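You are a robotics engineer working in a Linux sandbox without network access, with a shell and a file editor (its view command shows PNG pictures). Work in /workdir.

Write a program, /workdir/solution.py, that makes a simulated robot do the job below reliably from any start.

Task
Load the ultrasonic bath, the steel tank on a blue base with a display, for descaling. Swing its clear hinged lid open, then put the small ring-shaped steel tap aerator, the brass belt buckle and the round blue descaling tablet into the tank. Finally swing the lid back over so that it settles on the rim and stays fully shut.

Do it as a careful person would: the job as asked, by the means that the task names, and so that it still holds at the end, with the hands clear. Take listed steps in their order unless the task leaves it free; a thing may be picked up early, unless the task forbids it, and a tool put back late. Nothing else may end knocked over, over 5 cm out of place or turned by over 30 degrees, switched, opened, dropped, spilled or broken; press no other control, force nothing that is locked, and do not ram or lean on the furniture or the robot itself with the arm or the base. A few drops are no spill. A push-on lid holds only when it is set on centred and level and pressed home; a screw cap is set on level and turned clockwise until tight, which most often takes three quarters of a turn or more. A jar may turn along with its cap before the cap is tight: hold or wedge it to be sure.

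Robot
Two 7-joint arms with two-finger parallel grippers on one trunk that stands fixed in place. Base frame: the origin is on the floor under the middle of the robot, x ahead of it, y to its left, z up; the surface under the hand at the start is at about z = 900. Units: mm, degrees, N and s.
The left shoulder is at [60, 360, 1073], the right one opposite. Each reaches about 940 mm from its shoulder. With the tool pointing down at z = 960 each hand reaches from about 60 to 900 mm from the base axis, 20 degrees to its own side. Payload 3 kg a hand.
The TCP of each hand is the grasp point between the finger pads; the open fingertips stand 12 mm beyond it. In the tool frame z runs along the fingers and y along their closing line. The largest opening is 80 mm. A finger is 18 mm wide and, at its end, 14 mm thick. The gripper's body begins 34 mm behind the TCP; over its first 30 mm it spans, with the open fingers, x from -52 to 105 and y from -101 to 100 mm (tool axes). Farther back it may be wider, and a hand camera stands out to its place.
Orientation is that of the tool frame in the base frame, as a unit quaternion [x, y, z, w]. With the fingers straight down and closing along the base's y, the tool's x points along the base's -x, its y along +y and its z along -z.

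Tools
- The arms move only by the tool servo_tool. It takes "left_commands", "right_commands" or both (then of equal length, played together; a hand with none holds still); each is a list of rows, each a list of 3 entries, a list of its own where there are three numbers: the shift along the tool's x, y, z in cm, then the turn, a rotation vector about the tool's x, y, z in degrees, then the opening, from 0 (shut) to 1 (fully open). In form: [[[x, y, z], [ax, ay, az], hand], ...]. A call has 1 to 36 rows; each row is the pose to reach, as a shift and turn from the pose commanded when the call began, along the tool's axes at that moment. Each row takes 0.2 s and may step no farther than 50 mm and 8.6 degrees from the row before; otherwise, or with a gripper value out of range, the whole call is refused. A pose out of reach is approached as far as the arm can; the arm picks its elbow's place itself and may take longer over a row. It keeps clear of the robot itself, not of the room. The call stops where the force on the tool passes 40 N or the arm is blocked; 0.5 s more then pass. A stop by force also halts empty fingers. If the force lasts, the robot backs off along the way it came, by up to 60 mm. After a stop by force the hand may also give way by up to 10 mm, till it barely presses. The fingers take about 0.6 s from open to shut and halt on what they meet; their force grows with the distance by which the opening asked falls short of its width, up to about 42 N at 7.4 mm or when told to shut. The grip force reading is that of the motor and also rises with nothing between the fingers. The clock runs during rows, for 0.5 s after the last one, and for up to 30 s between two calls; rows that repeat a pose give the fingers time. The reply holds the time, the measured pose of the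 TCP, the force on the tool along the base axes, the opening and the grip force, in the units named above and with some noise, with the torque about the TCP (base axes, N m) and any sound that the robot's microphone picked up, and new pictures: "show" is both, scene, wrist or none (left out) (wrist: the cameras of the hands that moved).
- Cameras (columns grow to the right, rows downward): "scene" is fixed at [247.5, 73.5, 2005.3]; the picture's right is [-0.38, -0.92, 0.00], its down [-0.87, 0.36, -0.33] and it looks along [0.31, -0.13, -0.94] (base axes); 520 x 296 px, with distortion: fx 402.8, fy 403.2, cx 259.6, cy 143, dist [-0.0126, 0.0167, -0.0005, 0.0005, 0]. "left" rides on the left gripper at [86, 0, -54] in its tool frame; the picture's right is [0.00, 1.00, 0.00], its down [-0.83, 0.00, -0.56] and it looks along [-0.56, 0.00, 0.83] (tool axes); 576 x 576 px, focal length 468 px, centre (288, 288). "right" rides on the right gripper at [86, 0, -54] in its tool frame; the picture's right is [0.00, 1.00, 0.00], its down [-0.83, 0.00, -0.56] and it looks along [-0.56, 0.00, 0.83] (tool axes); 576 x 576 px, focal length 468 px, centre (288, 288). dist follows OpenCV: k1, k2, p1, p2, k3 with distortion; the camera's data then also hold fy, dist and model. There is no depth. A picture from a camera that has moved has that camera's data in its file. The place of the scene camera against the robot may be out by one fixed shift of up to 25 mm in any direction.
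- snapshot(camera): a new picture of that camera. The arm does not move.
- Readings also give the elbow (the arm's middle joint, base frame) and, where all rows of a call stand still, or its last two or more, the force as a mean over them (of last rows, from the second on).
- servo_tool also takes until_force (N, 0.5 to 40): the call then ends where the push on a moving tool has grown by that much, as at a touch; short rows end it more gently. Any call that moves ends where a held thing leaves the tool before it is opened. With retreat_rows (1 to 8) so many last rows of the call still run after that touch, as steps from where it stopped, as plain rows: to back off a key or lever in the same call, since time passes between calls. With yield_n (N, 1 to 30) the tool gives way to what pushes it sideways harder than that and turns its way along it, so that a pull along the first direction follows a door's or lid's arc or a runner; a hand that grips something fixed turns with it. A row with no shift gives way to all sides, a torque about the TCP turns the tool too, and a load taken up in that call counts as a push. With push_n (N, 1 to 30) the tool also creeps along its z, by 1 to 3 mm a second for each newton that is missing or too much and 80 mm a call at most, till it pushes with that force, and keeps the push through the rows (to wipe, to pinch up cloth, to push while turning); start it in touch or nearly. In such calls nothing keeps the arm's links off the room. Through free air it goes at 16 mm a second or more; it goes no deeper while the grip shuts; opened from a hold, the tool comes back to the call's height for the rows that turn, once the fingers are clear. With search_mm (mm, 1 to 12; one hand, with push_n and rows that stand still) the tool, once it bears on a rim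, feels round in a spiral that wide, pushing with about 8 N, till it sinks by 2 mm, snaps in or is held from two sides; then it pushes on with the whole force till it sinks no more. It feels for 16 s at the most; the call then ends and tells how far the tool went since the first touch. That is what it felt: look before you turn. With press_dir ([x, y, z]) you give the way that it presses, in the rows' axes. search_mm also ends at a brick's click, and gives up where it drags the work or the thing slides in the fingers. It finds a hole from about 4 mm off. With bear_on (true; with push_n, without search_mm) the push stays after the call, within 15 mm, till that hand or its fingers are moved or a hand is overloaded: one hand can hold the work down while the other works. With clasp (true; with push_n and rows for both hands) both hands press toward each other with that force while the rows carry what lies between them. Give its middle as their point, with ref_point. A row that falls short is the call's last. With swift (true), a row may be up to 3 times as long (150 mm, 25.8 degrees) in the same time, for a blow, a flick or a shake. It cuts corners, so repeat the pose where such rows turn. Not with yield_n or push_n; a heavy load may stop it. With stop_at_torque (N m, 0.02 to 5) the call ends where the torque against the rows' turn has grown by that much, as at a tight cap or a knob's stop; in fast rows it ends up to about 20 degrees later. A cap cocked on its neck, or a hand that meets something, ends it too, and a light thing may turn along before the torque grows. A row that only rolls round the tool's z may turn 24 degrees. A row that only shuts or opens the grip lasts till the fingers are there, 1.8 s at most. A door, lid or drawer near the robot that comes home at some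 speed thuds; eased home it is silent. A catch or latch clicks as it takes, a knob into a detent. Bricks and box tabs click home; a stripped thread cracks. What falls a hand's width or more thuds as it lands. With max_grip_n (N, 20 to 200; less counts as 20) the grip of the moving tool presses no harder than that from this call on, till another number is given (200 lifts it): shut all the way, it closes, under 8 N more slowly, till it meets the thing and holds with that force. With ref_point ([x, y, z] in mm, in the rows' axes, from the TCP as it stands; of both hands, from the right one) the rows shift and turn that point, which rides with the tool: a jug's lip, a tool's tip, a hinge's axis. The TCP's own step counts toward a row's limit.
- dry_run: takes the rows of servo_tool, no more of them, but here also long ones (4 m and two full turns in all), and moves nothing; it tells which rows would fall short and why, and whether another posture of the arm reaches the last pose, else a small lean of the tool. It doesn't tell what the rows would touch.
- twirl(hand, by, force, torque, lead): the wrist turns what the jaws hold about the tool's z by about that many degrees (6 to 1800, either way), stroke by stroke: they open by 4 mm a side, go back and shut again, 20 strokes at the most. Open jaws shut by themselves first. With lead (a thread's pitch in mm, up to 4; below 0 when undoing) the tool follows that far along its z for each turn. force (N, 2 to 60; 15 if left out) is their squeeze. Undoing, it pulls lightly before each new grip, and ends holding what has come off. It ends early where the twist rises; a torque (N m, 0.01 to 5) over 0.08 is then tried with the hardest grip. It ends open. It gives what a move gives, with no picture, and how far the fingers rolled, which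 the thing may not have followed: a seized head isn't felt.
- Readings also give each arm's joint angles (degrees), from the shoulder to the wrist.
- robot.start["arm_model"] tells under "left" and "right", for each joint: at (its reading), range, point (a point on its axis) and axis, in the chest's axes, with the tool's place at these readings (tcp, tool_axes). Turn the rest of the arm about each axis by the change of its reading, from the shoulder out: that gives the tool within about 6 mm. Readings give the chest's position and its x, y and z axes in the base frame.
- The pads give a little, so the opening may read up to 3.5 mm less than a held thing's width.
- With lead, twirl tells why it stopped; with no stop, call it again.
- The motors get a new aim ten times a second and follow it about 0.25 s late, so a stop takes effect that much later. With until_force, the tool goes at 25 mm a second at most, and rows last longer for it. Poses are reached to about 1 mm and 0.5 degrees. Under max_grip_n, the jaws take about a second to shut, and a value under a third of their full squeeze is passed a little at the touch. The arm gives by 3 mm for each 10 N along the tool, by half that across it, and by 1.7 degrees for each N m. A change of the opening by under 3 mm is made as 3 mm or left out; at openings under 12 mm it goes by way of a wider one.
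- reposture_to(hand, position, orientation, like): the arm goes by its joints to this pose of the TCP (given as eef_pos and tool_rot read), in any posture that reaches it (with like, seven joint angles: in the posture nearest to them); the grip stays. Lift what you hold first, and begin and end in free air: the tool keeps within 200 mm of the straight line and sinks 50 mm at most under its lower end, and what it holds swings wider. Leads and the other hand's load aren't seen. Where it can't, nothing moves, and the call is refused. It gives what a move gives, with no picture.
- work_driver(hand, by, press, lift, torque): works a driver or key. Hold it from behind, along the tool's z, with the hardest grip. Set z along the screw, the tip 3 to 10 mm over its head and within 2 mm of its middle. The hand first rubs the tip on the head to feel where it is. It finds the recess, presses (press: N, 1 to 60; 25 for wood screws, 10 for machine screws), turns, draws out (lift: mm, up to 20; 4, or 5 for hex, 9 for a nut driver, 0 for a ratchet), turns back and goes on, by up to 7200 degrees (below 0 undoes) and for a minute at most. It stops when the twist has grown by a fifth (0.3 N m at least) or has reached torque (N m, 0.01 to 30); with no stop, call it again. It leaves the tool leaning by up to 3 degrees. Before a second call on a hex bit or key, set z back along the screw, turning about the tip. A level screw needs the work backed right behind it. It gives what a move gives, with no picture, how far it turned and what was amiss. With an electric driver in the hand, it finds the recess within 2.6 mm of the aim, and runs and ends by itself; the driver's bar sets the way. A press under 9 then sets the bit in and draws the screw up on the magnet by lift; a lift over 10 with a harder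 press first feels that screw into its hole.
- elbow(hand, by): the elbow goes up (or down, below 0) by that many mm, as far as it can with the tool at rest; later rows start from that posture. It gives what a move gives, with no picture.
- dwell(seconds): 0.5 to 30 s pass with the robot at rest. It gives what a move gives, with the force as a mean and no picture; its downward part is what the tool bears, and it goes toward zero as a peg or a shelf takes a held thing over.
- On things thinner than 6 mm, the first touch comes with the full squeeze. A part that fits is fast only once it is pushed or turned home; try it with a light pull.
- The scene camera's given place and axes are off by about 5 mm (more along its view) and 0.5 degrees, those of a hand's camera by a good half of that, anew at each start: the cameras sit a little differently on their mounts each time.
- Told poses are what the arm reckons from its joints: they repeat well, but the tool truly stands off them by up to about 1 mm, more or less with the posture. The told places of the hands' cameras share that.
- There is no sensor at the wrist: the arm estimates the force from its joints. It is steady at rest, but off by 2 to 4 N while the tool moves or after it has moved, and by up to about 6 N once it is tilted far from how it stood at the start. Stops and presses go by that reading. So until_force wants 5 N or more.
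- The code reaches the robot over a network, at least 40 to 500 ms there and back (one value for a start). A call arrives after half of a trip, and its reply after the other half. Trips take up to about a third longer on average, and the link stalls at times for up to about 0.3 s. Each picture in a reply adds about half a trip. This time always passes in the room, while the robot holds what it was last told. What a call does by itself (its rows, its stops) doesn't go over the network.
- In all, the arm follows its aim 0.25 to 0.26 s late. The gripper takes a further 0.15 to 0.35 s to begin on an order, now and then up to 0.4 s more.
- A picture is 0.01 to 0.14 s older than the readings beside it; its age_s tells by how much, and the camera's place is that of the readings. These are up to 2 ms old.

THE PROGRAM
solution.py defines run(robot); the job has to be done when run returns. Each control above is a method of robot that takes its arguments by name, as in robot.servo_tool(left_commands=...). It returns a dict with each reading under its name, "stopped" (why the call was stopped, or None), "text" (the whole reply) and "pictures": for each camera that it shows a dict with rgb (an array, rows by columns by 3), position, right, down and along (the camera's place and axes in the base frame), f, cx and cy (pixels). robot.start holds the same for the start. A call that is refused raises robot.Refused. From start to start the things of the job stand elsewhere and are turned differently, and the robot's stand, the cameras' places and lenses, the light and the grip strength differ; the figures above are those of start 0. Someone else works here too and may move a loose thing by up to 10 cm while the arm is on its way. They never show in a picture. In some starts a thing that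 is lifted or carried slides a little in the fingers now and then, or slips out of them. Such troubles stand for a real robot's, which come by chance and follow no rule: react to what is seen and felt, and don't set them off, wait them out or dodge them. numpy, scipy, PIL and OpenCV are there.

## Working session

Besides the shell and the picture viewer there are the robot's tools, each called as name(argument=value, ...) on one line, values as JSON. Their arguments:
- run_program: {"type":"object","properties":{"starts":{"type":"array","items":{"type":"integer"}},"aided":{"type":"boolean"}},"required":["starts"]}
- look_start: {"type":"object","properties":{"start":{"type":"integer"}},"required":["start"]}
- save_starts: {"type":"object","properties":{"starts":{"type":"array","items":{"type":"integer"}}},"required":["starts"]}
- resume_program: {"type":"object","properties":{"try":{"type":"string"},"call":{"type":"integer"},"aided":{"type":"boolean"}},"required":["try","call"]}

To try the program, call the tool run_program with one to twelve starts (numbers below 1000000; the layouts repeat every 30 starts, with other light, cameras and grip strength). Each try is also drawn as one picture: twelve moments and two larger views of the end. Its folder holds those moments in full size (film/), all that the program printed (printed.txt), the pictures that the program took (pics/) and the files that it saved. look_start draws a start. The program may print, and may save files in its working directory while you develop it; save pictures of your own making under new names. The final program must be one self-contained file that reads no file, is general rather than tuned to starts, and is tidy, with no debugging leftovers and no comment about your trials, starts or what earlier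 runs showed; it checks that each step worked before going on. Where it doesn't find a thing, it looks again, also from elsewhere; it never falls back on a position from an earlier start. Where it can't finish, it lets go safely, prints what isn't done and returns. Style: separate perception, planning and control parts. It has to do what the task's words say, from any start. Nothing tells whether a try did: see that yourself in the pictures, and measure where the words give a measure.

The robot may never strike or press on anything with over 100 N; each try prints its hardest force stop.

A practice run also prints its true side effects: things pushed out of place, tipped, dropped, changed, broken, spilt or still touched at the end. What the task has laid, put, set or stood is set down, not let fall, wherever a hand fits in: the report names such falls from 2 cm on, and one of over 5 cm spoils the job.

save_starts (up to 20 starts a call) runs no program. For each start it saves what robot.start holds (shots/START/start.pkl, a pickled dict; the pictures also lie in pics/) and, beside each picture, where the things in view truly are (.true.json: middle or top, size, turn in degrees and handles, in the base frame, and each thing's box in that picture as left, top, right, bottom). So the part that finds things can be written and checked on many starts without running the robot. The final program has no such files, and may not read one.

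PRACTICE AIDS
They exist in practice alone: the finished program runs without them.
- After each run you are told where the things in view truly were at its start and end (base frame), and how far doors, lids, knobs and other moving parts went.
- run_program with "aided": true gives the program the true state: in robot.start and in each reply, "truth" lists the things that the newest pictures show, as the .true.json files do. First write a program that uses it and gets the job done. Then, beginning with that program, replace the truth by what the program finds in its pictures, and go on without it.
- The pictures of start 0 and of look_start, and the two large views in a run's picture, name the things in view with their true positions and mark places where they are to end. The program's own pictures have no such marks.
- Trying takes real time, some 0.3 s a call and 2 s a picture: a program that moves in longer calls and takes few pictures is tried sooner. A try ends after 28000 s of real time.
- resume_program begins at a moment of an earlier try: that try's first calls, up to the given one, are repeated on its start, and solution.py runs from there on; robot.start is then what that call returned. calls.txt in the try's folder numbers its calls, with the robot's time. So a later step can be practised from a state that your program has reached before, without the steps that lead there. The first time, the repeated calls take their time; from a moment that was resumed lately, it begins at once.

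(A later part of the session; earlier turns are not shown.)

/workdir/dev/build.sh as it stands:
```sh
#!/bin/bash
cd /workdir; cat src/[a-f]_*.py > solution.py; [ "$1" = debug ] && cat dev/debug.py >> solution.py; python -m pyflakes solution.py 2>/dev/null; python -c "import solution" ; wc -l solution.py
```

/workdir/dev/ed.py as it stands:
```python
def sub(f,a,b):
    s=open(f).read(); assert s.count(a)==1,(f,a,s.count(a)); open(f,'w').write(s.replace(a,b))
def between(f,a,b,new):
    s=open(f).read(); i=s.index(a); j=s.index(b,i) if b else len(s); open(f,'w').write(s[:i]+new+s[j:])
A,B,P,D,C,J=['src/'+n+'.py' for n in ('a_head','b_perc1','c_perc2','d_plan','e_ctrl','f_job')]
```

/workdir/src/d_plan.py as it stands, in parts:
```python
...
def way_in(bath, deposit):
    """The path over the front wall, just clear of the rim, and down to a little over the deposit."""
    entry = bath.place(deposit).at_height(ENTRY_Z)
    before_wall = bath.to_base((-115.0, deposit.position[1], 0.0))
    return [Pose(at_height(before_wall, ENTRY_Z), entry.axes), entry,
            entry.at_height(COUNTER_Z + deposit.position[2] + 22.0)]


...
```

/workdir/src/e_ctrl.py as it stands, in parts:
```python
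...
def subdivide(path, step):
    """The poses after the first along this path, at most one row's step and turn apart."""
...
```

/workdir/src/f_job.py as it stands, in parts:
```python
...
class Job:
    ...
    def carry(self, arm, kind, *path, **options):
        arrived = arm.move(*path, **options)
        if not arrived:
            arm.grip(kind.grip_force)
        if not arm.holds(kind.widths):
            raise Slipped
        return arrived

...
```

```bash
cd /workdir && wc -l src/*.py && cat src/f_job.py
```

```text
  203 src/a_head.py
  184 src/b_perc1.py
  192 src/c_perc2.py
  209 src/d_plan.py
  115 src/e_ctrl.py
  358 src/f_job.py
 1261 total


# ======================================================================================
# The job
# ======================================================================================

ATTEMPTS = 12
LID_OPEN, LID_SHUT = 102.0, 0.0
LID_GRIP_N, LIGHT_TOUCH_N, BUMP_N = 20.0, 6.0, 9.0


class Failure(Exception):
    """The job can't go on."""


class Slipped(Exception):
    """The carried thing has left the fingers."""


class Job:
    def __init__(self, robot):
        self.arms = {hand: Arm(robot, hand) for hand in SIDES}
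        self.bath = None
        self.first_survey = []  # pictures of the counter before anything was picked up
        self.contents = {}      # what has been seen in the tank, by kind
        self.handled = set()    # the kinds that the fingers have been at, and that may have fallen
        self.blocked = []       # poses that met something on the way down

    # ---- Getting about

    def take(self, hand):
        """The arm to work with, in an easy posture and with the other one out of its way."""
        for arm in self.arms.values():
            if arm.hand != hand or arm.winding > WOUND_UP:
                arm.park()
        return self.arms[hand]

    def look_from(self, arm, pose):
        pose = leaned_into_reach(arm.hand, pose)
        if not alike(pose, arm.pose, 5.0):
            arm.move(pose)
        return arm.look()

    def way_out(self, arm):
        """The path straight up, back from the open lid, and round to pointing down."""
        above = arm.pose.at_height(max(ENTRY_Z, arm.pose.position[2]))
        clear = short_of_lid(self.bath, above)
        return [above, clear, leaned_into_reach(arm.hand, Pose(clear.position, TOOL_DOWN))]

    def look_round(self):
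        """New pictures of the counter from one place after another, for as long as they are asked for."""
        for hand, place, tilt in OVERVIEWS:
            yield self.look_from(self.take(hand), Pose(np.array(place, float), tool_axes(0.0, tilt)))

    def survey(self):
        return list(itertools.islice(self.look_round(), 3))

    # ---- The bath and its lid

    def locate_bath(self):
        for view in self.look_round():
            self.bath = find_bath(view)
            if self.bath and any(self.bath_views(self.take(plan_lid(self.bath)[0]))):
                return
        raise Failure('the bath was not found')

    def bath_views(self, arm):
        """Pictures that show the bath, close ones first. Each brings its place up to date."""
        for pose in looks_at_bath(self.bath):
            view = self.look_from(arm, pose)
            bath = find_bath(view, self.bath)
            if bath:
                self.bath = bath
                yield view

    def swing_lid(self, target):
        """Open or shut the lid. True once a picture shows it there, with the hand off it."""
        def arrived(angle):
            return angle is not None and (angle < 1.5 if target == LID_SHUT else angle > target - 8.0)

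        for _ in range(ATTEMPTS):
            arm = self.take(plan_lid(self.bath)[0])
            angles = (measure_lid(view, self.bath) for view in self.bath_views(arm))
            rough = next((angle for angle in angles if angle is not None), None)
            if rough is None:
                self.locate_bath()
                continue
            tilt = plan_lid(self.bath)[1]
            angle = self.face_tab(arm, rough, tilt)
            if angle is not None and not arrived(angle):
                angle = self.face_tab(arm, self.move_tab(arm, angle, target, tilt), tilt)
            arm.move(leaned_into_reach(arm.hand, looks_at_bath(self.bath)[0]))
            if arrived(angle):
                return True
        return False

    def face_tab(self, arm, angle, tilt):
        """Stand off from where the tab is at this angle, and measure the angle from there."""
        arm.move(tab_pose(self.bath, angle, tilt).backed(90.0), step=25.0)
        return measure_lid(arm.look(), self.bath)

    def move_tab(self, arm, start, target, tilt):
        """Pinch the tab, lead it along its arc and let go. Returns the angle that the hand got to."""
        start = float(np.clip(start, LID_SHUT, LID_STOP))
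        pinch = tab_pose(self.bath, start, tilt)
        if arm.move(pinch.backed(30.0), step=20.0) and arm.move(pinch, step=5.0, touch=BUMP_N):
            arm.grip(LID_GRIP_N)
        if arm.holds([TAB_WIDTH]):
            opened = target != LID_SHUT and arm.move(*tab_arc(self.bath, start, target, tilt, 3.2))
            if not opened and arm.holds([TAB_WIDTH]):
                self.ease_lid_down(arm, tilt)
        arm.set_fingers(FULL_OPENING)
        return float(np.clip(self.bath.lid_angle(arm.pose.position), LID_SHUT, LID_STOP))

    def ease_lid_down(self, arm, tilt):
        """Lower the held lid, slowly at the last, until two touches in one place show the rim has it.

        The tab shifts a little between the pads as it pivots, so the rim is felt for."""
        def angle():
            return self.bath.lid_angle(arm.pose.position)

        low, lower = min(angle(), 9.0), min(angle(), 4.0)
        if not arm.move(*tab_arc(self.bath, angle(), low, tilt, 3.2), *tab_arc(self.bath, low, lower, tilt, 0.8)):
            return
        last_touch = math.inf
        for _ in range(5):
            arm.move(*tab_arc(self.bath, angle(), LID_SHUT - 4.0, tilt, 0.4), touch=LIGHT_TOUCH_N)
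            if angle() < LID_SHUT - 3.0 or last_touch - angle() < 0.3:
                return
            last_touch = angle()

    # ---- The things

    def look_at(self, place, rank):
        """The nearer (rank 0) or the farther arm, and its close picture of this place."""
        arm = self.take(hands_by_nearness(place, self.bath.origin)[rank])
        return arm, self.look_from(arm, look_at_thing(self.bath, place))

    def spot_near(self, kind, place, rank):
        """Look closely round a place, and move over to what shows there."""
        for _ in range(3):
            arm, view = self.look_at(place, rank)
            thing = best_of(find_on_counter(view, kind, place))
            if thing is None or np.linalg.norm(thing.place - place) < 40.0:
                return (arm, view, thing) if thing and thing.score > kind.sure_match else None
            place = thing.place
        return None

    def spot_again(self, rough, rank, fallen):
        """Confirm from close by what a survey has shown."""
        arm, view = self.look_at(rough.place, rank)
        thing = see_again(view, rough, fallen)
        return (arm, view, thing) if thing else None

    def searches(self, kind, near, rank):
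        """The outcome of one search after another, from the quickest to the widest."""
        if near is not None:
            yield self.spot_near(kind, near, rank)
        if kind in self.handled:
            newcomer = find_newcomer(self.first_survey, self.survey(), kind, self.bath)
            if newcomer:
                yield self.spot_again(newcomer, rank, fallen=True)
        first_seen = best_of(s for view in self.first_survey for s in find_on_counter(view, kind))
        if first_seen:
            yield self.spot_near(kind, first_seen.place, rank)
        for view in self.look_round():
            yield from (self.spot_near(kind, s.place, rank) for s in find_on_counter(view, kind)[:2])
        if first_seen and first_seen.score > STRONG_MATCH:
            yield self.spot_again(first_seen, rank, fallen=False)

    def locate(self, kind, near, rank):
        """The arm that is to fetch the thing, its sighting from close by and the clutter round it; or None."""
        for arm, view, thing in filter(None, self.searches(kind, near, rank)):
            thing = self.measure_height(arm, view, thing) if kind in self.handled else thing
            return arm, thing, Clutter(view, thing)
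        return None

    def measure_height(self, arm, view, thing):
        """A second look, from beside the first, shows whether the thing lies on top of another."""
        beside = Pose(arm.pose.position + (0.0, -math.copysign(120.0, thing.place[1]), 0.0), arm.pose.axes)
        other = self.look_from(arm, beside)
        again = see_again(other, thing, fallen=True)
        return triangulate(view, thing, other, again) if again else thing

    def untried(self, pose):
        return not any(alike(pose, other, 35.0) for other in self.blocked)

    def hemmed_in(self, thing):
        return sum(math.dist(pose.position[:2], thing.place[:2]) < 15.0 for pose in self.blocked) >= 2

    def plan_transfer(self, arm, thing, grasps):
        """One of the grasps and a deposit that the arm can reach; or None."""
        grasp = next((g for g in grasps[:15] if arm.can_follow(g.pose.at_height(TRAVEL_Z), g.pose)), None)
        if grasp is None:
            return None
        deposits = plan_deposits(arm.hand, thing, grasp, self.bath, list(self.contents.values()))
        for deposit in [d for d in deposits if self.untried(self.bath.place(d))][:60:3]:
            if arm.can_follow(*way_in(self.bath, deposit), self.bath.place(deposit)):
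                return grasp, deposit
        return None

    def hover_over(self, arm, pose):
        above = pose.at_height(TRAVEL_Z)
        return arm.move(short_of_lid(self.bath, above)) and arm.move(above, pose.at_height(HOVER_Z), touch=BUMP_N)

    def drag_clear(self, arm, thing, clutter):
        """Draw the thing out of a spot where the fingers don't fit round it. False if this arm can't."""
        strokes = plan_drags(arm.hand, thing, self.bath, clutter)[:10]
        start, end = next((s for s in strokes if arm.can_follow(s[0].at_height(TRAVEL_Z), *s)), (None, None))
        if start is None:
            return False
        arm.opening = 0.0
        if self.hover_over(arm, start) and arm.move(start.backed(10.0), touch=LIGHT_TOUCH_N):
            arm.move(start.backed(-5.0), step=2.0, touch=LIGHT_TOUCH_N)
            arm.stroke(end.position - start.position, LIGHT_TOUCH_N)
        self.withdraw(arm)
        return True

    def pick(self, arm, thing, grasp):
        """Go down onto the thing and grip it. True if it is held."""
        kind = thing.kind
        arm.opening = grasp.width + GRIP_PLAY
        if not self.hover_over(arm, grasp.pose):
            self.blocked.append(grasp.pose)
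            return False
        again = see_again(arm.look(), thing, fallen=kind in self.handled)
        if again is None or not still_there(thing, again):
            return False
        pose = Pose(grasp.pose.position + again.place - thing.place, grasp.pose.axes)
        grip_z = pose.position[2]
        self.handled.add(kind)
        if arm.move(pose.at_height(HOVER_Z - 10.0), pose.at_height(grip_z + 8.0), touch=LIGHT_TOUCH_N):
            arm.move(pose.at_height(grip_z if kind.tip_gap else grip_z - 5.0), step=1.3, touch=LIGHT_TOUCH_N)
        if arm.pose.position[2] > grip_z + 4.5:
            self.blocked.append(grasp.pose)
            return False
        arm.grip(kind.grip_force)
        if not arm.holds(kind.widths):
            arm.set_fingers(grasp.width + GRIP_PLAY)
        return arm.holds(kind.widths)

    def carry(self, arm, kind, *path, **options):
        arrived = arm.move(*path, **options)
        if not arrived:
            arm.grip(kind.grip_force)
        if not arm.holds(kind.widths):
            raise Slipped
        return arrived

    def put_in_tank(self, arm, kind, deposit):
        """Lower the held thing into the tank and let go of it there. False if the way was barred."""
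        look = leaned_into_reach(arm.hand, looks_at_bath(self.bath)[0])
        self.carry(arm, kind, *self.way_out(arm)[:2], look, step=30.0)
        if not any(self.bath_views(arm)):
            return False
        pose = self.bath.place(deposit)
        before_wall, *descent = way_in(self.bath, deposit)
        if self.carry(arm, kind, before_wall, step=25.0) and self.carry(arm, kind, *descent, step=11.0):
            self.carry(arm, kind, pose.at_height(pose.position[2] - 2.0), step=3.0, touch=LIGHT_TOUCH_N)
        if arm.pose.position[2] > pose.position[2] + 15.0:
            self.blocked.append(pose)
            return False
        arm.set_fingers(arm.width + RELEASE_PLAY + 1.5)
        arm.move(arm.pose.at_height(ENTRY_Z), step=10.0)
        return True

    def put_back(self, arm, kind, grasp):
        above = grasp.pose.at_height(TRAVEL_Z)
        self.carry(arm, kind, *self.way_out(arm))
        self.carry(arm, kind, short_of_lid(self.bath, above), above, above.at_height(HOVER_Z))
        self.carry(arm, kind, arm.pose.at_height(grasp.pose.position[2] - 3.0), step=4.0, touch=LIGHT_TOUCH_N)
        arm.set_fingers(grasp.width + GRIP_PLAY)

    def withdraw(self, arm):
        above, *rest = self.way_out(arm)
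        arm.move(above, step=25.0)
        arm.opening = FULL_OPENING
        arm.move(*rest)

    def seen_in_tank(self, arm, kind):
        """Look into the tank from one side, then from the other, and note where things lie."""
        for side in (SIDES[arm.hand], -SIDES[arm.hand]):
            view = self.look_from(arm, look_into_tank(self.bath, side))
            self.withdraw(arm)
            seen = find_in_tank(view, self.bath)
            self.contents.update({other: seen[other] for other in seen if other is kind or other in self.contents})
            if kind in self.contents:
                return True
        return False

    def load(self, kind):
        """Bring one thing into the tank, starting afresh whenever it is missed, moved or lost."""
        near, rank, drags, let_go_inside = None, 0, 0, False
        for _ in range(ATTEMPTS):
            found = self.locate(kind, near, rank)
            if found is None:
                return let_go_inside or self.seen_in_tank(self.take(plan_lid(self.bath)[0]), kind)
            let_go_inside = False
            arm, thing, clutter = found
            near = thing.place
            grasps = [g for g in plan_grasps(arm.hand, thing, self.bath, clutter) if self.untried(g.pose)]
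            cramped = not grasps or self.hemmed_in(thing) or (drags < 2 and not grasps[0].firm)
            if cramped and self.drag_clear(arm, thing, clutter):
                drags += 1
                continue
            transfer = self.plan_transfer(arm, thing, grasps)
            if transfer is None:
                rank = 1 - rank
                continue
            grasp, deposit = transfer
            picked = self.pick(arm, thing, grasp)
            try:
                let_go_inside = picked and self.put_in_tank(arm, kind, deposit)
                if picked and not let_go_inside:
                    self.put_back(arm, kind, grasp)
            except Slipped:
                print(f'The {kind.name} slipped out of the fingers.')
                near = at_height(arm.pose.position, COUNTER_Z)
            by_the_tank = np.linalg.norm(self.bath.to_own(arm.pose.position)[:2]) < 130.0
            self.withdraw(arm)
            if picked and by_the_tank and self.seen_in_tank(arm, kind):
                return True
        return False

    # ---- The whole

    def work(self, undone):
        """Do the steps in their order, striking each from the list once it has been seen to be done."""
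        self.locate_bath()
        if not self.swing_lid(LID_OPEN):
            raise Failure('the lid would not open')
        undone.remove('open the lid')
        self.first_survey = self.survey()
        for kind in KINDS:
            if self.load(kind):
                undone.remove(f'put in the {kind.name}')
        if self.swing_lid(LID_SHUT):
            undone.remove('shut the lid')

    def stand_clear(self):
        for arm in self.arms.values():
            if arm.opening < FULL_OPENING:
                arm.set_fingers(min(FULL_OPENING, arm.width + RELEASE_PLAY))
                self.withdraw(arm)
            arm.park()


def run(robot):
    """Do the job, leave both hands open and clear, and say how it went."""
    undone = ['open the lid', *(f'put in the {kind.name}' for kind in KINDS), 'shut the lid']
    job = Job(robot)
    try:
        job.work(undone)
    except (Failure, robot.Refused) as reason:
        print(f'Stopped: {reason}.')
    with contextlib.suppress(robot.Refused):
        job.stand_clear()
    print(f'Not done, or not seen to be: {", ".join(undone)}.' if undone else 'The bath is loaded and its lid is shut.')
```

```bash
cd /workdir && cat src/d_plan.py && cat src/e_ctrl.py
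```

```text
# ======================================================================================
# Planning
# ======================================================================================

SHOULDER = np.array([60.0, 360.0, 1073.0])
WRIST_BEHIND_TCP, WRIST_OFFSET, ARM_REACH = 207.0, 88.0, 714.0
TRAVEL_Z, ENTRY_Z, HOVER_Z = 1120.0, 1078.0, 985.0
PORCH_X = -70.0         # in the bath's frame; short of it, a hand turns freely beside the open lid
GRIP_PLAY, RELEASE_PLAY = 20.0, 8.0
LONGEST_FALL = 40.0
DRAG_LENGTH = 55.0
SHUT_TILT = 65.0        # of the hand at the shut lid's tab; the flatter, the less the tab has to pivot
TANK_SPOTS = {AERATOR: (-34, 52), BUCKLE: (-14, -40), TABLET: (4, 40)}

# Hand, place and tilt of the looks that cover the counter; the first three show most of it.
OVERVIEWS = (
    ('right', (430, -200, 1330), -12), ('left', (430, 170, 1330), -12), ('left', (460, 30, 1330), 3),
    ('left', (400, 60, 1250), -28), ('left', (600, 250, 1200), 0), ('left', (450, 430, 1280), -12),
    ('right', (400, -250, 1250), -28), ('right', (560, -220, 1250), 3), ('right', (450, -450, 1280), -12))


def box_points(low, high, spacing=5.0):
    axes = [np.linspace(a, b, math.ceil((b - a) / spacing) + 1) for a, b in zip(low, high)]
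    points = grid(*axes)
    return points[((points == low) | (points == high)).any(1)]


def hand_points(opening):
    """Points over the hand and the wrist, in the tool frame."""
    gap = opening / 2
    finger = np.vstack([box_points((-9, gap, -12), (9, gap + 14, 8)), box_points((-6, gap, 8), (6, gap + 14, 12)),
                        box_points((-10, gap, -34), (10, gap + 26, -12))])
    camera = outline_points([(102, 0, -55), (115, 0, -74), (91, 0, -89), (32, 0, -100), (78, 0, -70)], 5.0)[0]
    return np.vstack([
        finger, finger * (1, -1, 1), camera + (0, 14, 0), camera, camera - (0, 14, 0),
        box_points((-22, -101, -150), (22, 101, -34), 7.0), box_points((-52, -17, -88), (-22, 17, -44), 7.0),
        *(at_height(circle(48), z) for z in range(-210, -99, 22))])


def shoulder(hand):
    return SHOULDER * (1, SIDES[hand], 1)


def within_reach(hand, pose):
    way = pose.backed(WRIST_BEHIND_TCP).position - shoulder(hand)
    along = way @ pose.axes[:, 2]
    return math.hypot(along, math.sqrt(max(way @ way - along ** 2, 0)) - WRIST_OFFSET) <= ARM_REACH


def leaned_into_reach(hand, pose):
    """The pose with the wrist leaned back toward the robot as far as its reach calls for."""
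    leaned = [Pose(pose.position, turn('y', -tilt) @ pose.axes) for tilt in range(0, 41, 5)]
    return next((p for p in leaned if within_reach(hand, p)), leaned[-1])


def hands_by_nearness(*places):
    return sorted(SIDES, key=lambda hand: sum(np.linalg.norm(p - shoulder(hand)) for p in places))


def room_below(points, bath, margin, contents=()):
    """How far these points can sink before one comes within the margin of the open bath."""
    own = bath.to_own(points)

    def over(middle, half, grow, corner=0.0):
        beyond = np.abs(own[:, :2] - middle) - half + corner
        return np.linalg.norm(beyond.clip(0), axis=1) + beyond.max(1).clip(max=0) - corner < grow

    top = np.zeros(len(own))
    top[over(BASE_MIDDLE, BASE_HALF, margin)] = BASE_TOP + margin
    top[over((0, 0), TANK_OUTSIDE, margin, TANK_CORNER)] = TANK_RIM + margin / 2
    top[over((0, 0), TANK_INSIDE, -margin, TANK_CORNER)] = TANK_FLOOR
    top[over(OPEN_LID_MIDDLE, OPEN_LID_HALF, margin)] = OPEN_LID_TOP
    for thing in contents:
        above = np.linalg.norm(points[:, :2] - thing.place[:2], axis=1) < thing.kind.radius + margin
        top[above] = top[above].clip(TANK_FLOOR + thing.kind.height)
    return float((own[:, 2] - top).min())


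def touches(points, bath, margin):
    return room_below(points, bath, margin) < -1.5


def parked(hand):
    return Pose(np.array([390.0, 400.0 * SIDES[hand], 1250.0]), TOOL_DOWN)


def short_of_lid(bath, pose):
    """The pose at travelling height, drawn back to where the hand may turn."""
    x, y, _ = bath.to_own(pose.position)
    return Pose(at_height(bath.to_base((min(x, PORCH_X), y, 0)), TRAVEL_Z), pose.axes)


def look_at_thing(bath, place):
    return short_of_lid(bath, Pose(np.array([max(place[0] - 75, 270), place[1], 0]), TOOL_DOWN))


def looks_at_bath(bath):
    """A close look at the panel and the shut lid, and a wider one that takes in the open lid too."""
    return [Pose(bath.to_base((-165, 0, 235)), tool_axes(bath.yaw)),
            Pose(bath.to_base((-200, 0, 400)), tool_axes(bath.yaw, 14))]


def look_into_tank(bath, side):
    """From one side, so that the front wall hides none of the floor."""
    return Pose(bath.to_base((-50, 12 * side, 235)), tool_axes(bath.yaw - 85 * side))


def tab_pose(bath, angle, open_tilt):
    """The hand that pinches the tab by its two ends, between which the tab can pivot."""
    tilt = SHUT_TILT + (open_tilt - SHUT_TILT) * angle / LID_STOP
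    return Pose(bath.on_lid(TAB_GRIP, angle), tool_axes(bath.yaw, tilt)).backed(1.0)


def tab_arc(bath, start, end, open_tilt, step):
    angles = np.linspace(start, end, math.ceil(abs(end - start) / step) + 1)
    return [tab_pose(bath, angle, open_tilt) for angle in angles]


def plan_lid(bath):
    """The hand for the lid, and the least tilt with which it reaches the tab all along its arc."""
    hand = hands_by_nearness(bath.origin)[0]
    for tilt in range(50, 86, 5):
        if all(within_reach(hand, pose) for pose in tab_arc(bath, 0.0, LID_STOP, tilt, 15.0)):
            break
    return hand, tilt


def plan_grasps(hand, thing, bath, clutter):
    """Ways of gripping the thing that keep clear of the bath; those with the most room first."""
    kind = thing.kind
    middle = thing.place + (TIP_BEYOND_TCP + kind.tip_gap) * UP
    shapes = {width: hand_points(width + GRIP_PLAY) for width in kind.widths}
    ranked = []
    for (skew, width), quarter, tilt, off_centre in itertools.product(
            kind.grips.items(), range(4), (0, -10, 10, -20, 20), (0, -4, 4)):
        yaw = (thing.yaw + skew + 90 * quarter + 180) % 360 - 180
        pose = Pose(middle + turn('z', yaw) @ (off_centre, 0, 0), tool_axes(yaw, tilt))
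        points = pose.position + shapes[width] @ pose.axes.T
        if abs(yaw) > 135 or not within_reach(hand, pose) or touches(points, bath, 2.0):
            continue
        height, taken = points[:, 2] - thing.place[2], clutter.under(points)
        crowding = sum(weight * taken[height < limit].mean() for limit, weight in ((18, 100), (56, 25), (150, 5)))
        crowding += 40 * touches(points, bath, 7.0) + 3 * touches(points, bath, 15.0)
        firm = kind.tip_gap > 0 or (skew == 0 and tilt == 0)
        awkwardness = 0.02 * abs(yaw) + 0.6 * abs(tilt) + 3 * abs(off_centre) + 25 * (not firm)
        ranked.append((crowding + awkwardness, Grasp(pose, width, firm)))
    return best_first(ranked)


def plan_drags(hand, thing, bath, clutter):
    """Strokes of the shut fingertips on the thing's top that draw it onto bare counter; best first."""
    top = thing.place + (TIP_BEYOND_TCP + thing.kind.height) * UP
    shape, ranked = hand_points(0.0), []
    for shift in at_height(circle(DRAG_LENGTH)[::2], 0.0):
        track = np.vstack([thing.to_base(thing.kind.footprint) + share * shift for share in (0.3, 0.6, 1.0)])
        surroundings = thing.to_base(circle(thing.kind.radius + 15.0)) + shift
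        crowding = 100 * clutter.under(track).mean() + 50 * clutter.under(surroundings).mean()
        if touches(track, bath, 0.0) or crowding > 60.0:
            continue
        for yaw, tilt in itertools.product(range(-90, 91, 30), (0, -15, 15)):
            stroke = [Pose(place, tool_axes(yaw, tilt)) for place in (top, top + shift)]
            if all(within_reach(hand, p) and not touches(p.position + shape @ p.axes.T, bath, 5.0) for p in stroke):
                ranked.append((crowding + 0.02 * abs(yaw) + 0.4 * abs(tilt), stroke))
    return best_first(ranked)


def plan_deposits(hand, thing, grasp, bath, contents):
    """Poses, in the bath's frame, that bring the gripped thing down on a free part of the tank's floor.

    The hand is wider than the tank, so it dips in rolled to one side. Best first."""
    kind = thing.kind
    load = np.vstack([thing.to_base(kind.footprint, z) for z in (0.0, kind.height)])
    load = (load - grasp.pose.position) @ grasp.pose.axes
    shape = np.vstack([load, hand_points(grasp.width + RELEASE_PLAY)])
    ranked = []
    for x, y, roll, tilt, side in itertools.product(
            range(-34, 3, 9), range(30, 55, 6), range(15, 28, 3), (0, 6, 12, 20), (1, -1)):
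        own = Pose(np.array([x, side * y, 0.0]), tool_axes(0.0, tilt, side * roll))
        pose = bath.place(own)
        if not within_reach(hand, pose.at_height(ENTRY_Z)):
            continue
        own = own.at_height(-room_below(pose.position + shape @ pose.axes.T, bath, 3.0, contents))
        middle = own.position + own.axes @ load.mean(0)
        gaps = [math.dist(middle[:2], bath.to_own(other.place)[:2]) - kind.radius - other.kind.radius
                for other in contents]
        fall = middle[2] - kind.height / 2 - TANK_FLOOR
        if fall < LONGEST_FALL:
            astray = math.dist((x, side * y), TANK_SPOTS[kind])
            ranked.append((fall + sum(max(0, 8 - gap) for gap in gaps) + 0.1 * astray, own))
    return best_first(ranked)


def way_in(bath, deposit):
    """The path over the front wall, just clear of the rim, and down to a little over the deposit."""
    entry = bath.place(deposit).at_height(ENTRY_Z)
    before_wall = bath.to_base((-115.0, deposit.position[1], 0.0))
    return [Pose(at_height(before_wall, ENTRY_Z), entry.axes), entry,
            entry.at_height(COUNTER_Z + deposit.position[2] + 22.0)]


def best_first(ranked):
    return [choice for _, choice in sorted(ranked, key=lambda entry: entry[0])]


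def alike(a, b, degrees):
    swing = Rotation.from_matrix(a.axes.T @ b.axes).magnitude()
    return np.linalg.norm(a.position - b.position) < 8.0 and swing < math.radians(degrees)


# ======================================================================================
# Control
# ======================================================================================

MAX_ROWS, ROW_TURN = 36, 7.0
STRAIGHT_ELBOW, WOUND_UP = 27.0, 50.0


def subdivide(path, step):
    """The poses after the first along this path, at most one row's step and turn apart."""
    poses = []
    for a, b in zip(path, path[1:]):
        shift, swing = b.position - a.position, Rotation.from_matrix(a.axes.T @ b.axes).as_rotvec()
        count = max(1, math.ceil(np.linalg.norm(shift) / step), math.ceil(np.degrees(np.linalg.norm(swing)) / ROW_TURN))
        poses += [Pose(a.position + shift * share, a.axes @ Rotation.from_rotvec(swing * share).as_matrix())
                  for share in np.arange(1, count + 1) / count]
    return poses


class Arm:
    """One arm with its gripper and its camera."""

    def __init__(self, robot, hand):
        self.robot, self.hand = robot, hand
        self.reading = robot.start
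        self.opening = FULL_OPENING
        self.easy_posture = self.joints
        self.mounts = [measure_mount(robot.start['pictures'][hand])]

    @property
    def pose(self):
        return Pose(np.array(self.reading[f'{self.hand}_eef_pos'], float),
                    Rotation.from_quat(self.reading[f'{self.hand}_tool_rot']).as_matrix())

    @property
    def joints(self):
        return list(self.reading[f'{self.hand}_joint angles'])

    @property
    def winding(self):
        """How far the first joint has drifted round, toward the end of its range."""
        return abs(self.joints[0] - self.easy_posture[0])

    @property
    def width(self):
        return self.reading[f'{self.hand}_gripper_width']

    def rows(self, poses):
        here = self.pose
        return [[((pose.position - here.position) @ here.axes / 10).tolist(),
                 Rotation.from_matrix(here.axes.T @ pose.axes).as_rotvec(degrees=True).tolist(),
                 min(1.0, self.opening / FULL_OPENING)] for pose in poses]

    def servo(self, rows, **options):
        self.reading = self.robot.servo_tool(**{f'{self.hand}_commands': rows}, **options)

    def can_follow(self, *path):
        reply = self.robot.dry_run(**{f'{self.hand}_commands': self.rows(path)})
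        return f'{self.hand} hand would fall short' not in reply

    def move(self, *path, step=40.0, touch=None):
        """Follow the path, stopping at a push of touch newtons. True if the hand got to its end."""
        if self.joints[3] < STRAIGHT_ELBOW:
            self.bend_elbow()
        poses = subdivide([self.pose, *path], step)
        options = {} if touch is None else {'until_force': touch}
        for first in range(0, len(poses), MAX_ROWS - 1):
            part = poses[first:first + MAX_ROWS - 1]
            self.servo(self.rows(part + part[-1:]), **options)
            if self.reading['stopped'] or np.linalg.norm(self.pose.position - part[-1].position) > 6.0:
                return False
        return True

    def stroke(self, shift, push):
        """Move by this shift, pressing lightly on what the fingertips touch."""
        here = self.pose
        self.servo(self.rows(subdivide([here, Pose(here.position + shift, here.axes)], 4.0)), push_n=push)

    def reposture(self, pose, like):
        with contextlib.suppress(self.robot.Refused):
            self.reading = self.robot.reposture_to(
                hand=self.hand, position=pose.position.tolist(),
                orientation=Rotation.from_matrix(pose.axes).as_quat().tolist(), like=like)

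    def bend_elbow(self):
        """Rows can't draw back an arm that is stretched past its longest reach; its joints can."""
        bent = np.add(self.joints, (0, -20, 0, 40, 0, -20, 0))
        self.reposture(Pose(self.pose.position + (-20.0, 0.0, 0.0), self.pose.axes), bent.tolist())

    def set_fingers(self, opening, **options):
        self.opening = opening
        self.servo([[[0, 0, 0], [0, 0, 0], min(1.0, opening / FULL_OPENING)]] * 3, **options)

    def grip(self, force):
        self.set_fingers(0.0, max_grip_n=force)

    def holds(self, widths):
        return self.opening == 0.0 and min(widths) - 10.0 < self.width < max(widths) + 5.0

    def look(self):
        picture = self.robot.snapshot(camera=self.hand)['pictures'][self.hand]
        if self.width > FULL_OPENING - 0.6 and len(self.mounts) < 4:
            self.mounts.append(measure_mount(picture))
        return View(picture, self.pose.position, max(self.mounts, key=lambda fit: fit[1])[0])

    def park(self):
        """Go out of the other arm's way, and unwind the joints if they have drifted far round."""
        goal = parked(self.hand)
        if np.linalg.norm(self.pose.position - goal.position) < 20.0:
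            return
        self.move(goal)
        if self.winding > WOUND_UP / 2:
            self.reposture(goal, self.easy_posture)
```

```bash
cd /workdir && cp -r src src_v3 && python - <<'E'
import sys
sys.path.insert(0,'dev')
from ed import *
sub(J,"""        before_wall, *descent = way_in(self.bath, deposit)
        if self.carry(arm, kind, before_wall, step=25.0) and self.carry(arm, kind, *descent, step=11.0):
""","""        before_wall, *descent = way_in(self.bath, deposit)
        if self.carry(arm, kind, before_wall, descent[0], *subdivide(descent, 11.0), step=25.0):
""")
E
dev/build.sh debug; sed -n 1,110p src/a_head.py; cat dev/sum.py
```

```text
1323 solution.py
"""Load the ultrasonic bath: open its lid, put three things in, and shut the lid again.

Parts: geometry (the known shapes), perception (pictures to places), planning (places to
hand poses), control (poses to motions) and the job that strings them together.
Units are mm, degrees and N, in the robot's base frame unless stated otherwise.
"""
import contextlib
import itertools
import math
from dataclasses import dataclass

import cv2
import numpy as np
from scipy.spatial.transform import Rotation


# ======================================================================================
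# Geometry
# ======================================================================================

COUNTER_Z = 900.0
COUNTER_RANGE = (180.0, -620.0), (1050.0, 620.0)
SIDES = {'left': 1.0, 'right': -1.0}
UP = np.array([0.0, 0.0, 1.0])
TOOL_DOWN = np.diag([-1.0, 1.0, -1.0])

# The hand, in its tool frame. The camera's axes are its right, down and viewing directions.
FULL_OPENING = 80.0
TIP_BEYOND_TCP = 12.0
CAMERA_PLACE = np.array([86.0, 0.0, -54.0])
CAMERA_AXES = np.array([[0.0, 1.0, 0.0], [-0.827, 0.0, -0.562], [-0.562, 0.0, 0.827]])
PAD_OUTLINE = np.array([
    (9.1, 49.5, -6.4), (8.9, 49.5, 7.7), (8.6, 49.5, 9.3), (6.3, 40.3, 11.0),
    (2.3, 40.3, 11.7), (2.0, 40.3, 9.7), (-2.0, 40.0, 11.0), (-5.5, 40.0, 10.7),
    (-7.7, 40.0, 8.3), (-8.4, 40.0, 5.0), (-4.8, 40.0, 0.5), (-8.8, 40.3, 0.5),
    (-8.7, 40.3, -6.0), (-8.8, 48.6, -6.3), (8.7, 48.6, -6.1)])

# The bath, in its own frame: origin on the counter under the tank's middle, x to the hinge.
TANK_FLOOR, TANK_RIM = 54.0, 136.0
TANK_INSIDE, TANK_OUTSIDE, TANK_CORNER = (66.0, 92.0), (70.0, 96.0), 21.0
BASE_MIDDLE, BASE_HALF, BASE_TOP = (-14.0, 0.0), (100.0, 105.0), 50.0
PANEL_X, PANEL_Z = -97.0, 46.0
HINGE = np.array([76.0, 0.0, 146.0])
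OPEN_LID_MIDDLE, OPEN_LID_HALF, OPEN_LID_TOP = (98.0, 0.0), (30.0, 103.0), 320.0
LID_STOP = 105.0

# The tab on the lid's front edge, from the hinge with the lid shut.
TAB_WIDTH = 60.0
TAB_GRIP = np.array([-165.0, 0.0, -4.0])
TAB_CORNERS = np.array(list(itertools.product((-173.0, -146.0), (-29.5, 29.5), (-7.0, -0.5))))


def turn(axis, degrees):
    return Rotation.from_euler(axis, degrees, degrees=True).as_matrix()


def tool_axes(yaw=0.0, tilt=0.0, roll=0.0):
    """A tool pointing down, its fingers rolled to the left, tilted ahead, then yawed."""
    return turn('z', yaw) @ turn('y', -tilt) @ turn('x', roll) @ TOOL_DOWN


def grid(*axes):
    return np.stack(np.meshgrid(*axes, indexing='ij'), -1).reshape(-1, len(axes))


def outline_points(corners, spacing=1.0):
    """Points along a closed polygon, and the direction of the polygon at each."""
    corners, points, directions = np.asarray(corners, float), [], []
    for a, b in zip(corners, np.roll(corners, -1, 0)):
        count = max(1, round(np.linalg.norm(b - a) / spacing))
        points += [a + (b - a) * (k + 0.5) / count for k in range(count)]
        directions += [(b - a) / np.linalg.norm(b - a)] * count
    return np.array(points), np.array(directions)


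def circle(radius):
    angles = np.radians(np.arange(0, 360, 10))
    return radius * np.column_stack([np.cos(angles), np.sin(angles)])


def rounded_square(half, corner):
    arcs = circle(corner) @ turn('z', 5.0)[:2, :2]
    return arcs + np.sign(arcs) * (half - corner)


def at_height(points, z):
    points = np.asarray(points, float)[..., :2]
    return np.concatenate([points, np.full(points.shape[:-1] + (1,), z)], -1)


@dataclass
class Pose:
    position: np.ndarray
    axes: np.ndarray

    def at_height(self, z):
        return Pose(at_height(self.position, z), self.axes)

    def backed(self, distance):
        return Pose(self.position - distance * self.axes[:, 2], self.axes)


@dataclass
class Bath:
    x: float
    y: float
    yaw: float

    @property
    def origin(self):
import sys,re,glob
# brief view of logs: events that are out of the ordinary
for d in sorted(glob.glob(f'runs/{sys.argv[1]}_start*'),key=lambda s:int(s.split('start')[1])):
    try: L=open(d+'/log.txt').read().split('\n')
    except FileNotFoundError: print(d,'no log'); continue
    print('==',d[5:],len(L),'lines',sum(l.startswith('  view') for l in L),'views'); n=0
    for i,l in enumerate(L):
        usual='changed by as much' in l and (re.search(r' pick\S* n[678] ',l) or 'ease_lid' in l or re.search(r'carry<put_in_tank\S* n\d+ \[[^]]* 9[78]\d',l))
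        odd=('heard' in l or 'left the tool' in l or 'out of reach' in l or 'blocked' in l or 'dry False' in l or l.startswith(('The ','Not','Sto')) and 'is loaded' not in l
             or ('stopped' in l and not usual) or (l.startswith('find_in_tank') and "', None, " in l) or ('plan_grasps' in l and '(0, ' in l) or 'plan_drags' in l or l.startswith('DROP'))
        if odd and n<8: n+=1; print('  ',i,re.sub(r' q\[[^]]*\] el\d+','',l)[:200])
```

run_program(starts=[155,124,127,136], aided=true)

```text
start 155: the program ran to its end; ended at 408 s after 169 calls; force stops 0; side effects: brass belt buckle was let fall 2 cm into its place; picture: runs/026_start155/film.png
truly, at the start (base frame, mm): ultrasonic bath lid middle [795.0, -20.0, 1041.0], turned to -0.0 degrees (shut 0.0, open 105.0); tap aerator middle [585.0, 92.0, 908.0], turned 170.0 degrees; ultrasonic bath top [800.0, -20.0, 954.0], turned -90.0 degrees; brass belt buckle middle [604.0, 9.0, 904.0], turned -46.0 degrees; descaling tablet middle [533.0, -333.0, 908.0], turned 86.0 degrees
truly, at the end (base frame, mm): ultrasonic bath lid middle [795.0, -20.0, 1041.0], turned to -0.0 degrees (shut 0.0, open 105.0); tap aerator middle [774.0, -82.0, 962.0], turned 168.0 degrees; ultrasonic bath top [800.0, -20.0, 954.0], turned -90.0 degrees; brass belt buckle middle [790.0, 20.0, 958.0], turned -178.0 degrees; descaling tablet middle [806.0, -55.0, 962.0], turned 75.0 degrees; nail brush middle [560.0, 460.0, 917.0], turned -75.0 degrees; battery tester button middle [626.0, -434.0, 927.0], slid to -0.0 (shut 0.0, open 3.0); battery charger refresh button middle [625.0, -300.0, 925.0], slid to -0.0 (shut 0.0, open 3.0); sponge middle [600.0, 250.0, 916.0]; battery tester middle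 [660.0, -460.0, 919.0], turned -90.0 degrees; wind-up torch crank middle [617.0, -658.0, 966.0], turned to 0.0 degrees (shut 0.0, open 360.0)
truly, parts that move: ultrasonic bath lid turns from 0 (shut) to 105 (open) degrees: -0 at the start, -0 to 101.6 on the way, -0 at the end; battery tester button slides from 0 (shut) to 3 (open) mm: -0 at the start, -0 to -0 on the way, -0 at the end; battery charger refresh button slides from 0 (shut) to 3 (open) mm: -0 at the start, -0 to -0 on the way, -0 at the end; wind-up torch crank turns from 0 (shut) to 360 (open) degrees: 0 at the start, 0 to 0 on the way, 0 at the end; ultrasonic bath start button slides from 0 (shut) to 3 (open) mm: -0 at the start, -0 to -0 on the way, -0 at the end; ultrasonic bath time button slides from 0 (shut) to 3 (open) mm: -0 at the start, -0 to -0 on the way, -0 at the end; left top drawer slides from 0 (shut) to 380 (open) mm: 0 at the start, 0 to 0 on the way, 0 at the end; crank washer crank turns from 0 (shut) to 360 (open) degrees: 0 at the start, 0 to 0 on the way, 0 at the end
The belt buckle slipped out of the fingers.
The belt buckle slipped out of the fingers.
The bath is loaded and its lid is shut.

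start 124: the program ran to its end; ended at 281 s after 122 calls; force stops 0; side effects: none; picture: runs/026_start124/film.png
truly, at the start (base frame, mm): ultrasonic bath lid middle [695.0, 80.0, 1041.0], turned to -0.0 degrees (shut 0.0, open 105.0); tap aerator middle [522.0, 263.0, 908.0], turned 66.0 degrees; ultrasonic bath top [700.0, 80.0, 954.0], turned -90.0 degrees; brass belt buckle middle [599.0, 266.0, 904.0], turned -31.0 degrees; descaling tablet middle [363.0, -162.0, 908.0], turned 7.0 degrees; crank washer crank middle [840.0, 449.0, 1057.0], turned to 0.0 degrees (shut 0.0, open 360.0); sponge middle [500.0, 350.0, 916.0]; ultrasonic bath time button middle [602.0, 150.0, 946.0], slid to -0.0 (shut 0.0, open 3.0)
truly, at the end (base frame, mm): ultrasonic bath lid middle [693.0, 81.0, 1041.0], turned to -0.0 degrees (shut 0.0, open 105.0); ultrasonic bath top [698.0, 81.0, 954.0], turned -90.0 degrees; brass belt buckle middle [681.0, 35.0, 958.0], turned -91.0 degrees; descaling tablet middle [701.0, 114.0, 962.0], turned 7.0 degrees; wind-up torch crank middle [517.0, -558.0, 966.0], turned to 0.0 degrees (shut 0.0, open 360.0); sponge middle [500.0, 350.0, 916.0]; battery tester button middle [526.0, -334.0, 927.0], slid to -0.0 (shut 0.0, open 3.0); wind-up torch switch switch middle [559.0, -501.0, 941.0], turned to -0.0 degrees (shut 0.0, open 20.0); battery tester middle [560.0, -360.0, 919.0], turned -90.0 degrees; wind-up torch middle [551.0, -535.0, 920.0], turned -104.0 degrees; battery charger refresh button middle [525.0, -200.0, 925.0], slid to -0.0 (shut 0.0, open 3.0); battery charger middle [580.0, -200.0, 918.0], turned -90.0 degrees; ultrasonic bath time button middle [600.0, 151.0, 946.0], slid to -0.0 (shut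 0.0, open 3.0); yellow sponge middle [640.0, 560.0, 916.0]
truly, parts that move: ultrasonic bath lid turns from 0 (shut) to 105 (open) degrees: -0 at the start, -0 to 102.5 on the way, -0 at the end; crank washer crank turns from 0 (shut) to 360 (open) degrees: 0 at the start, 0 to 0 on the way, 0 at the end; ultrasonic bath time button slides from 0 (shut) to 3 (open) mm: -0 at the start, -0 to -0 on the way, -0 at the end; battery charger refresh button slides from 0 (shut) to 3 (open) mm: -0 at the start, -0 to -0 on the way, -0 at the end; battery tester button slides from 0 (shut) to 3 (open) mm: -0 at the start, -0 to -0 on the way, -0 at the end; wind-up torch switch switch turns from 0 (shut) to 20 (open) degrees: -0 at the start, -0 to -0 on the way, -0 at the end; ultrasonic bath start button slides from 0 (shut) to 3 (open) mm: -0 at the start, -0 to -0 on the way, -0 at the end; left top drawer slides from 0 (shut) to 380 (open) mm: 0 at the start, 0 to 0 on the way, 0 at the end
The bath is loaded and its lid is shut.

start 127: the program ran to its end; ended at 259 s after 115 calls; force stops 0; side effects: none; picture: runs/026_start127/film.png
truly, at the start (base frame, mm): ultrasonic bath lid middle [745.0, 30.0, 1041.0], turned to -0.0 degrees (shut 0.0, open 105.0); tap aerator middle [536.0, 179.0, 908.0], turned 27.0 degrees; ultrasonic bath top [750.0, 30.0, 954.0], turned -90.0 degrees; brass belt buckle middle [559.0, 76.0, 904.0], turned 68.0 degrees; descaling tablet middle [434.0, -294.0, 908.0], turned 157.0 degrees; ultrasonic bath time button middle [652.0, 100.0, 946.0], slid to -0.0 (shut 0.0, open 3.0); sponge middle [550.0, 300.0, 916.0]
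truly, at the end (base frame, mm): ultrasonic bath lid middle [746.0, 31.0, 1041.0], turned to -0.0 degrees (shut 0.0, open 105.0); tap aerator middle [725.0, 88.0, 962.0], turned -2.0 degrees; ultrasonic bath top [752.0, 31.0, 954.0], turned -90.0 degrees; brass belt buckle middle [735.0, -16.0, 958.0], turned 90.0 degrees; descaling tablet middle [755.0, 64.0, 962.0], turned 157.0 degrees; nail brush middle [510.0, 510.0, 917.0], turned -75.0 degrees; battery tester button middle [576.0, -384.0, 927.0], slid to -0.0 (shut 0.0, open 3.0); sponge middle [550.0, 300.0, 916.0]; wind-up torch crank middle [567.0, -608.0, 966.0], turned to 0.0 degrees (shut 0.0, open 360.0); battery tester middle [610.0, -410.0, 919.0], turned -90.0 degrees; battery charger refresh button middle [575.0, -250.0, 925.0], slid to -0.0 (shut 0.0, open 3.0); wind-up torch switch switch middle [609.0, -551.0, 941.0], turned to -0.0 degrees (shut 0.0, open 20.0); wind-up torch middle [601.0, -585.0, 920.0], turned -104.0 degrees; battery charger middle [630.0, -250.0, 918.0], turned -90.0 degrees
truly, parts that move: ultrasonic bath lid turns from 0 (shut) to 105 (open) degrees: -0 at the start, -0 to 101.7 on the way, -0 at the end; ultrasonic bath time button slides from 0 (shut) to 3 (open) mm: -0 at the start, -0 to -0 on the way, -0 at the end; battery charger refresh button slides from 0 (shut) to 3 (open) mm: -0 at the start, -0 to -0 on the way, -0 at the end; battery tester button slides from 0 (shut) to 3 (open) mm: -0 at the start, -0 to -0 on the way, -0 at the end; ultrasonic bath start button slides from 0 (shut) to 3 (open) mm: -0 at the start, -0 to -0 on the way, -0 at the end; crank washer crank turns from 0 (shut) to 360 (open) degrees: 0 at the start, 0 to 0 on the way, 0 at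 the end; wind-up torch crank turns from 0 (shut) to 360 (open) degrees: 0 at the start, 0 to 0 on the way, 0 at the end; wind-up torch switch switch turns from 0 (shut) to 20 (open) degrees: -0 at the start, -0 to -0 on the way, -0 at the end
The bath is loaded and its lid is shut.

start 136: the program ran to its end; ended at 270 s after 116 calls; force stops 0; side effects: none; picture: runs/026_start136/film.png
truly, at the start (base frame, mm): ultrasonic bath lid middle [745.0, 80.0, 1041.0], turned to -0.0 degrees (shut 0.0, open 105.0); tap aerator middle [621.0, 242.0, 908.0], turned 40.0 degrees; ultrasonic bath top [750.0, 80.0, 954.0], turned -90.0 degrees; brass belt buckle middle [707.0, 283.0, 904.0], turned 136.0 degrees; descaling tablet middle [509.0, -188.0, 908.0], turned 4.0 degrees
truly, at the end (base frame, mm): ultrasonic bath lid middle [739.0, 80.0, 1041.0], turned to -0.0 degrees (shut 0.0, open 105.0); tap aerator middle [718.0, 134.0, 962.0], turned 68.0 degrees; ultrasonic bath top [744.0, 80.0, 954.0], turned -90.0 degrees; brass belt buckle middle [726.0, 32.0, 958.0], turned 90.0 degrees; descaling tablet middle [748.0, 112.0, 962.0], turned 5.0 degrees; wind-up torch crank middle [567.0, -558.0, 966.0], turned to 0.0 degrees (shut 0.0, open 360.0); sponge middle [550.0, 350.0, 916.0]; battery tester button middle [576.0, -334.0, 927.0], slid to -0.0 (shut 0.0, open 3.0); nail brush middle [510.0, 560.0, 917.0], turned -75.0 degrees; wind-up torch switch switch middle [609.0, -501.0, 941.0], turned to -0.0 degrees (shut 0.0, open 20.0); battery tester middle [610.0, -360.0, 919.0], turned -90.0 degrees; wind-up torch middle [601.0, -535.0, 920.0], turned -104.0 degrees; battery charger refresh button middle [575.0, -200.0,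 925.0], slid to -0.0 (shut 0.0, open 3.0); yellow duster middle [387.0, 118.0, 901.0], its own corners [[256.0, 235.0, 901.0], [268.0, -4.0, 901.0], [510.0, 6.0, 901.0], [498.0, 245.0, 901.0]], 100% lying open
truly, parts that move: ultrasonic bath lid turns from 0 (shut) to 105 (open) degrees: -0 at the start, -0 to 101.6 on the way, -0 at the end; battery charger refresh button slides from 0 (shut) to 3 (open) mm: -0 at the start, -0 to -0 on the way, -0 at the end; battery tester button slides from 0 (shut) to 3 (open) mm: -0 at the start, -0 to -0 on the way, -0 at the end; wind-up torch switch switch turns from 0 (shut) to 20 (open) degrees: -0 at the start, -0 to -0 on the way, -0 at the end; ultrasonic bath time button slides from 0 (shut) to 3 (open) mm: -0 at the start, -0 to -0 on the way, -0 at the end; ultrasonic bath start button slides from 0 (shut) to 3 (open) mm: -0 at the start, -0 to -0 on the way, -0 at the end; crank washer crank turns from 0 (shut) to 360 (open) degrees: 0 at the start, 0 to 0 on the way, 0 at the end; wind-up torch crank turns from 0 (shut) to 360 (open) degrees: 0 at the start, 0 to 0 on the way, 0 at the end
The bath is loaded and its lid is shut.
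```

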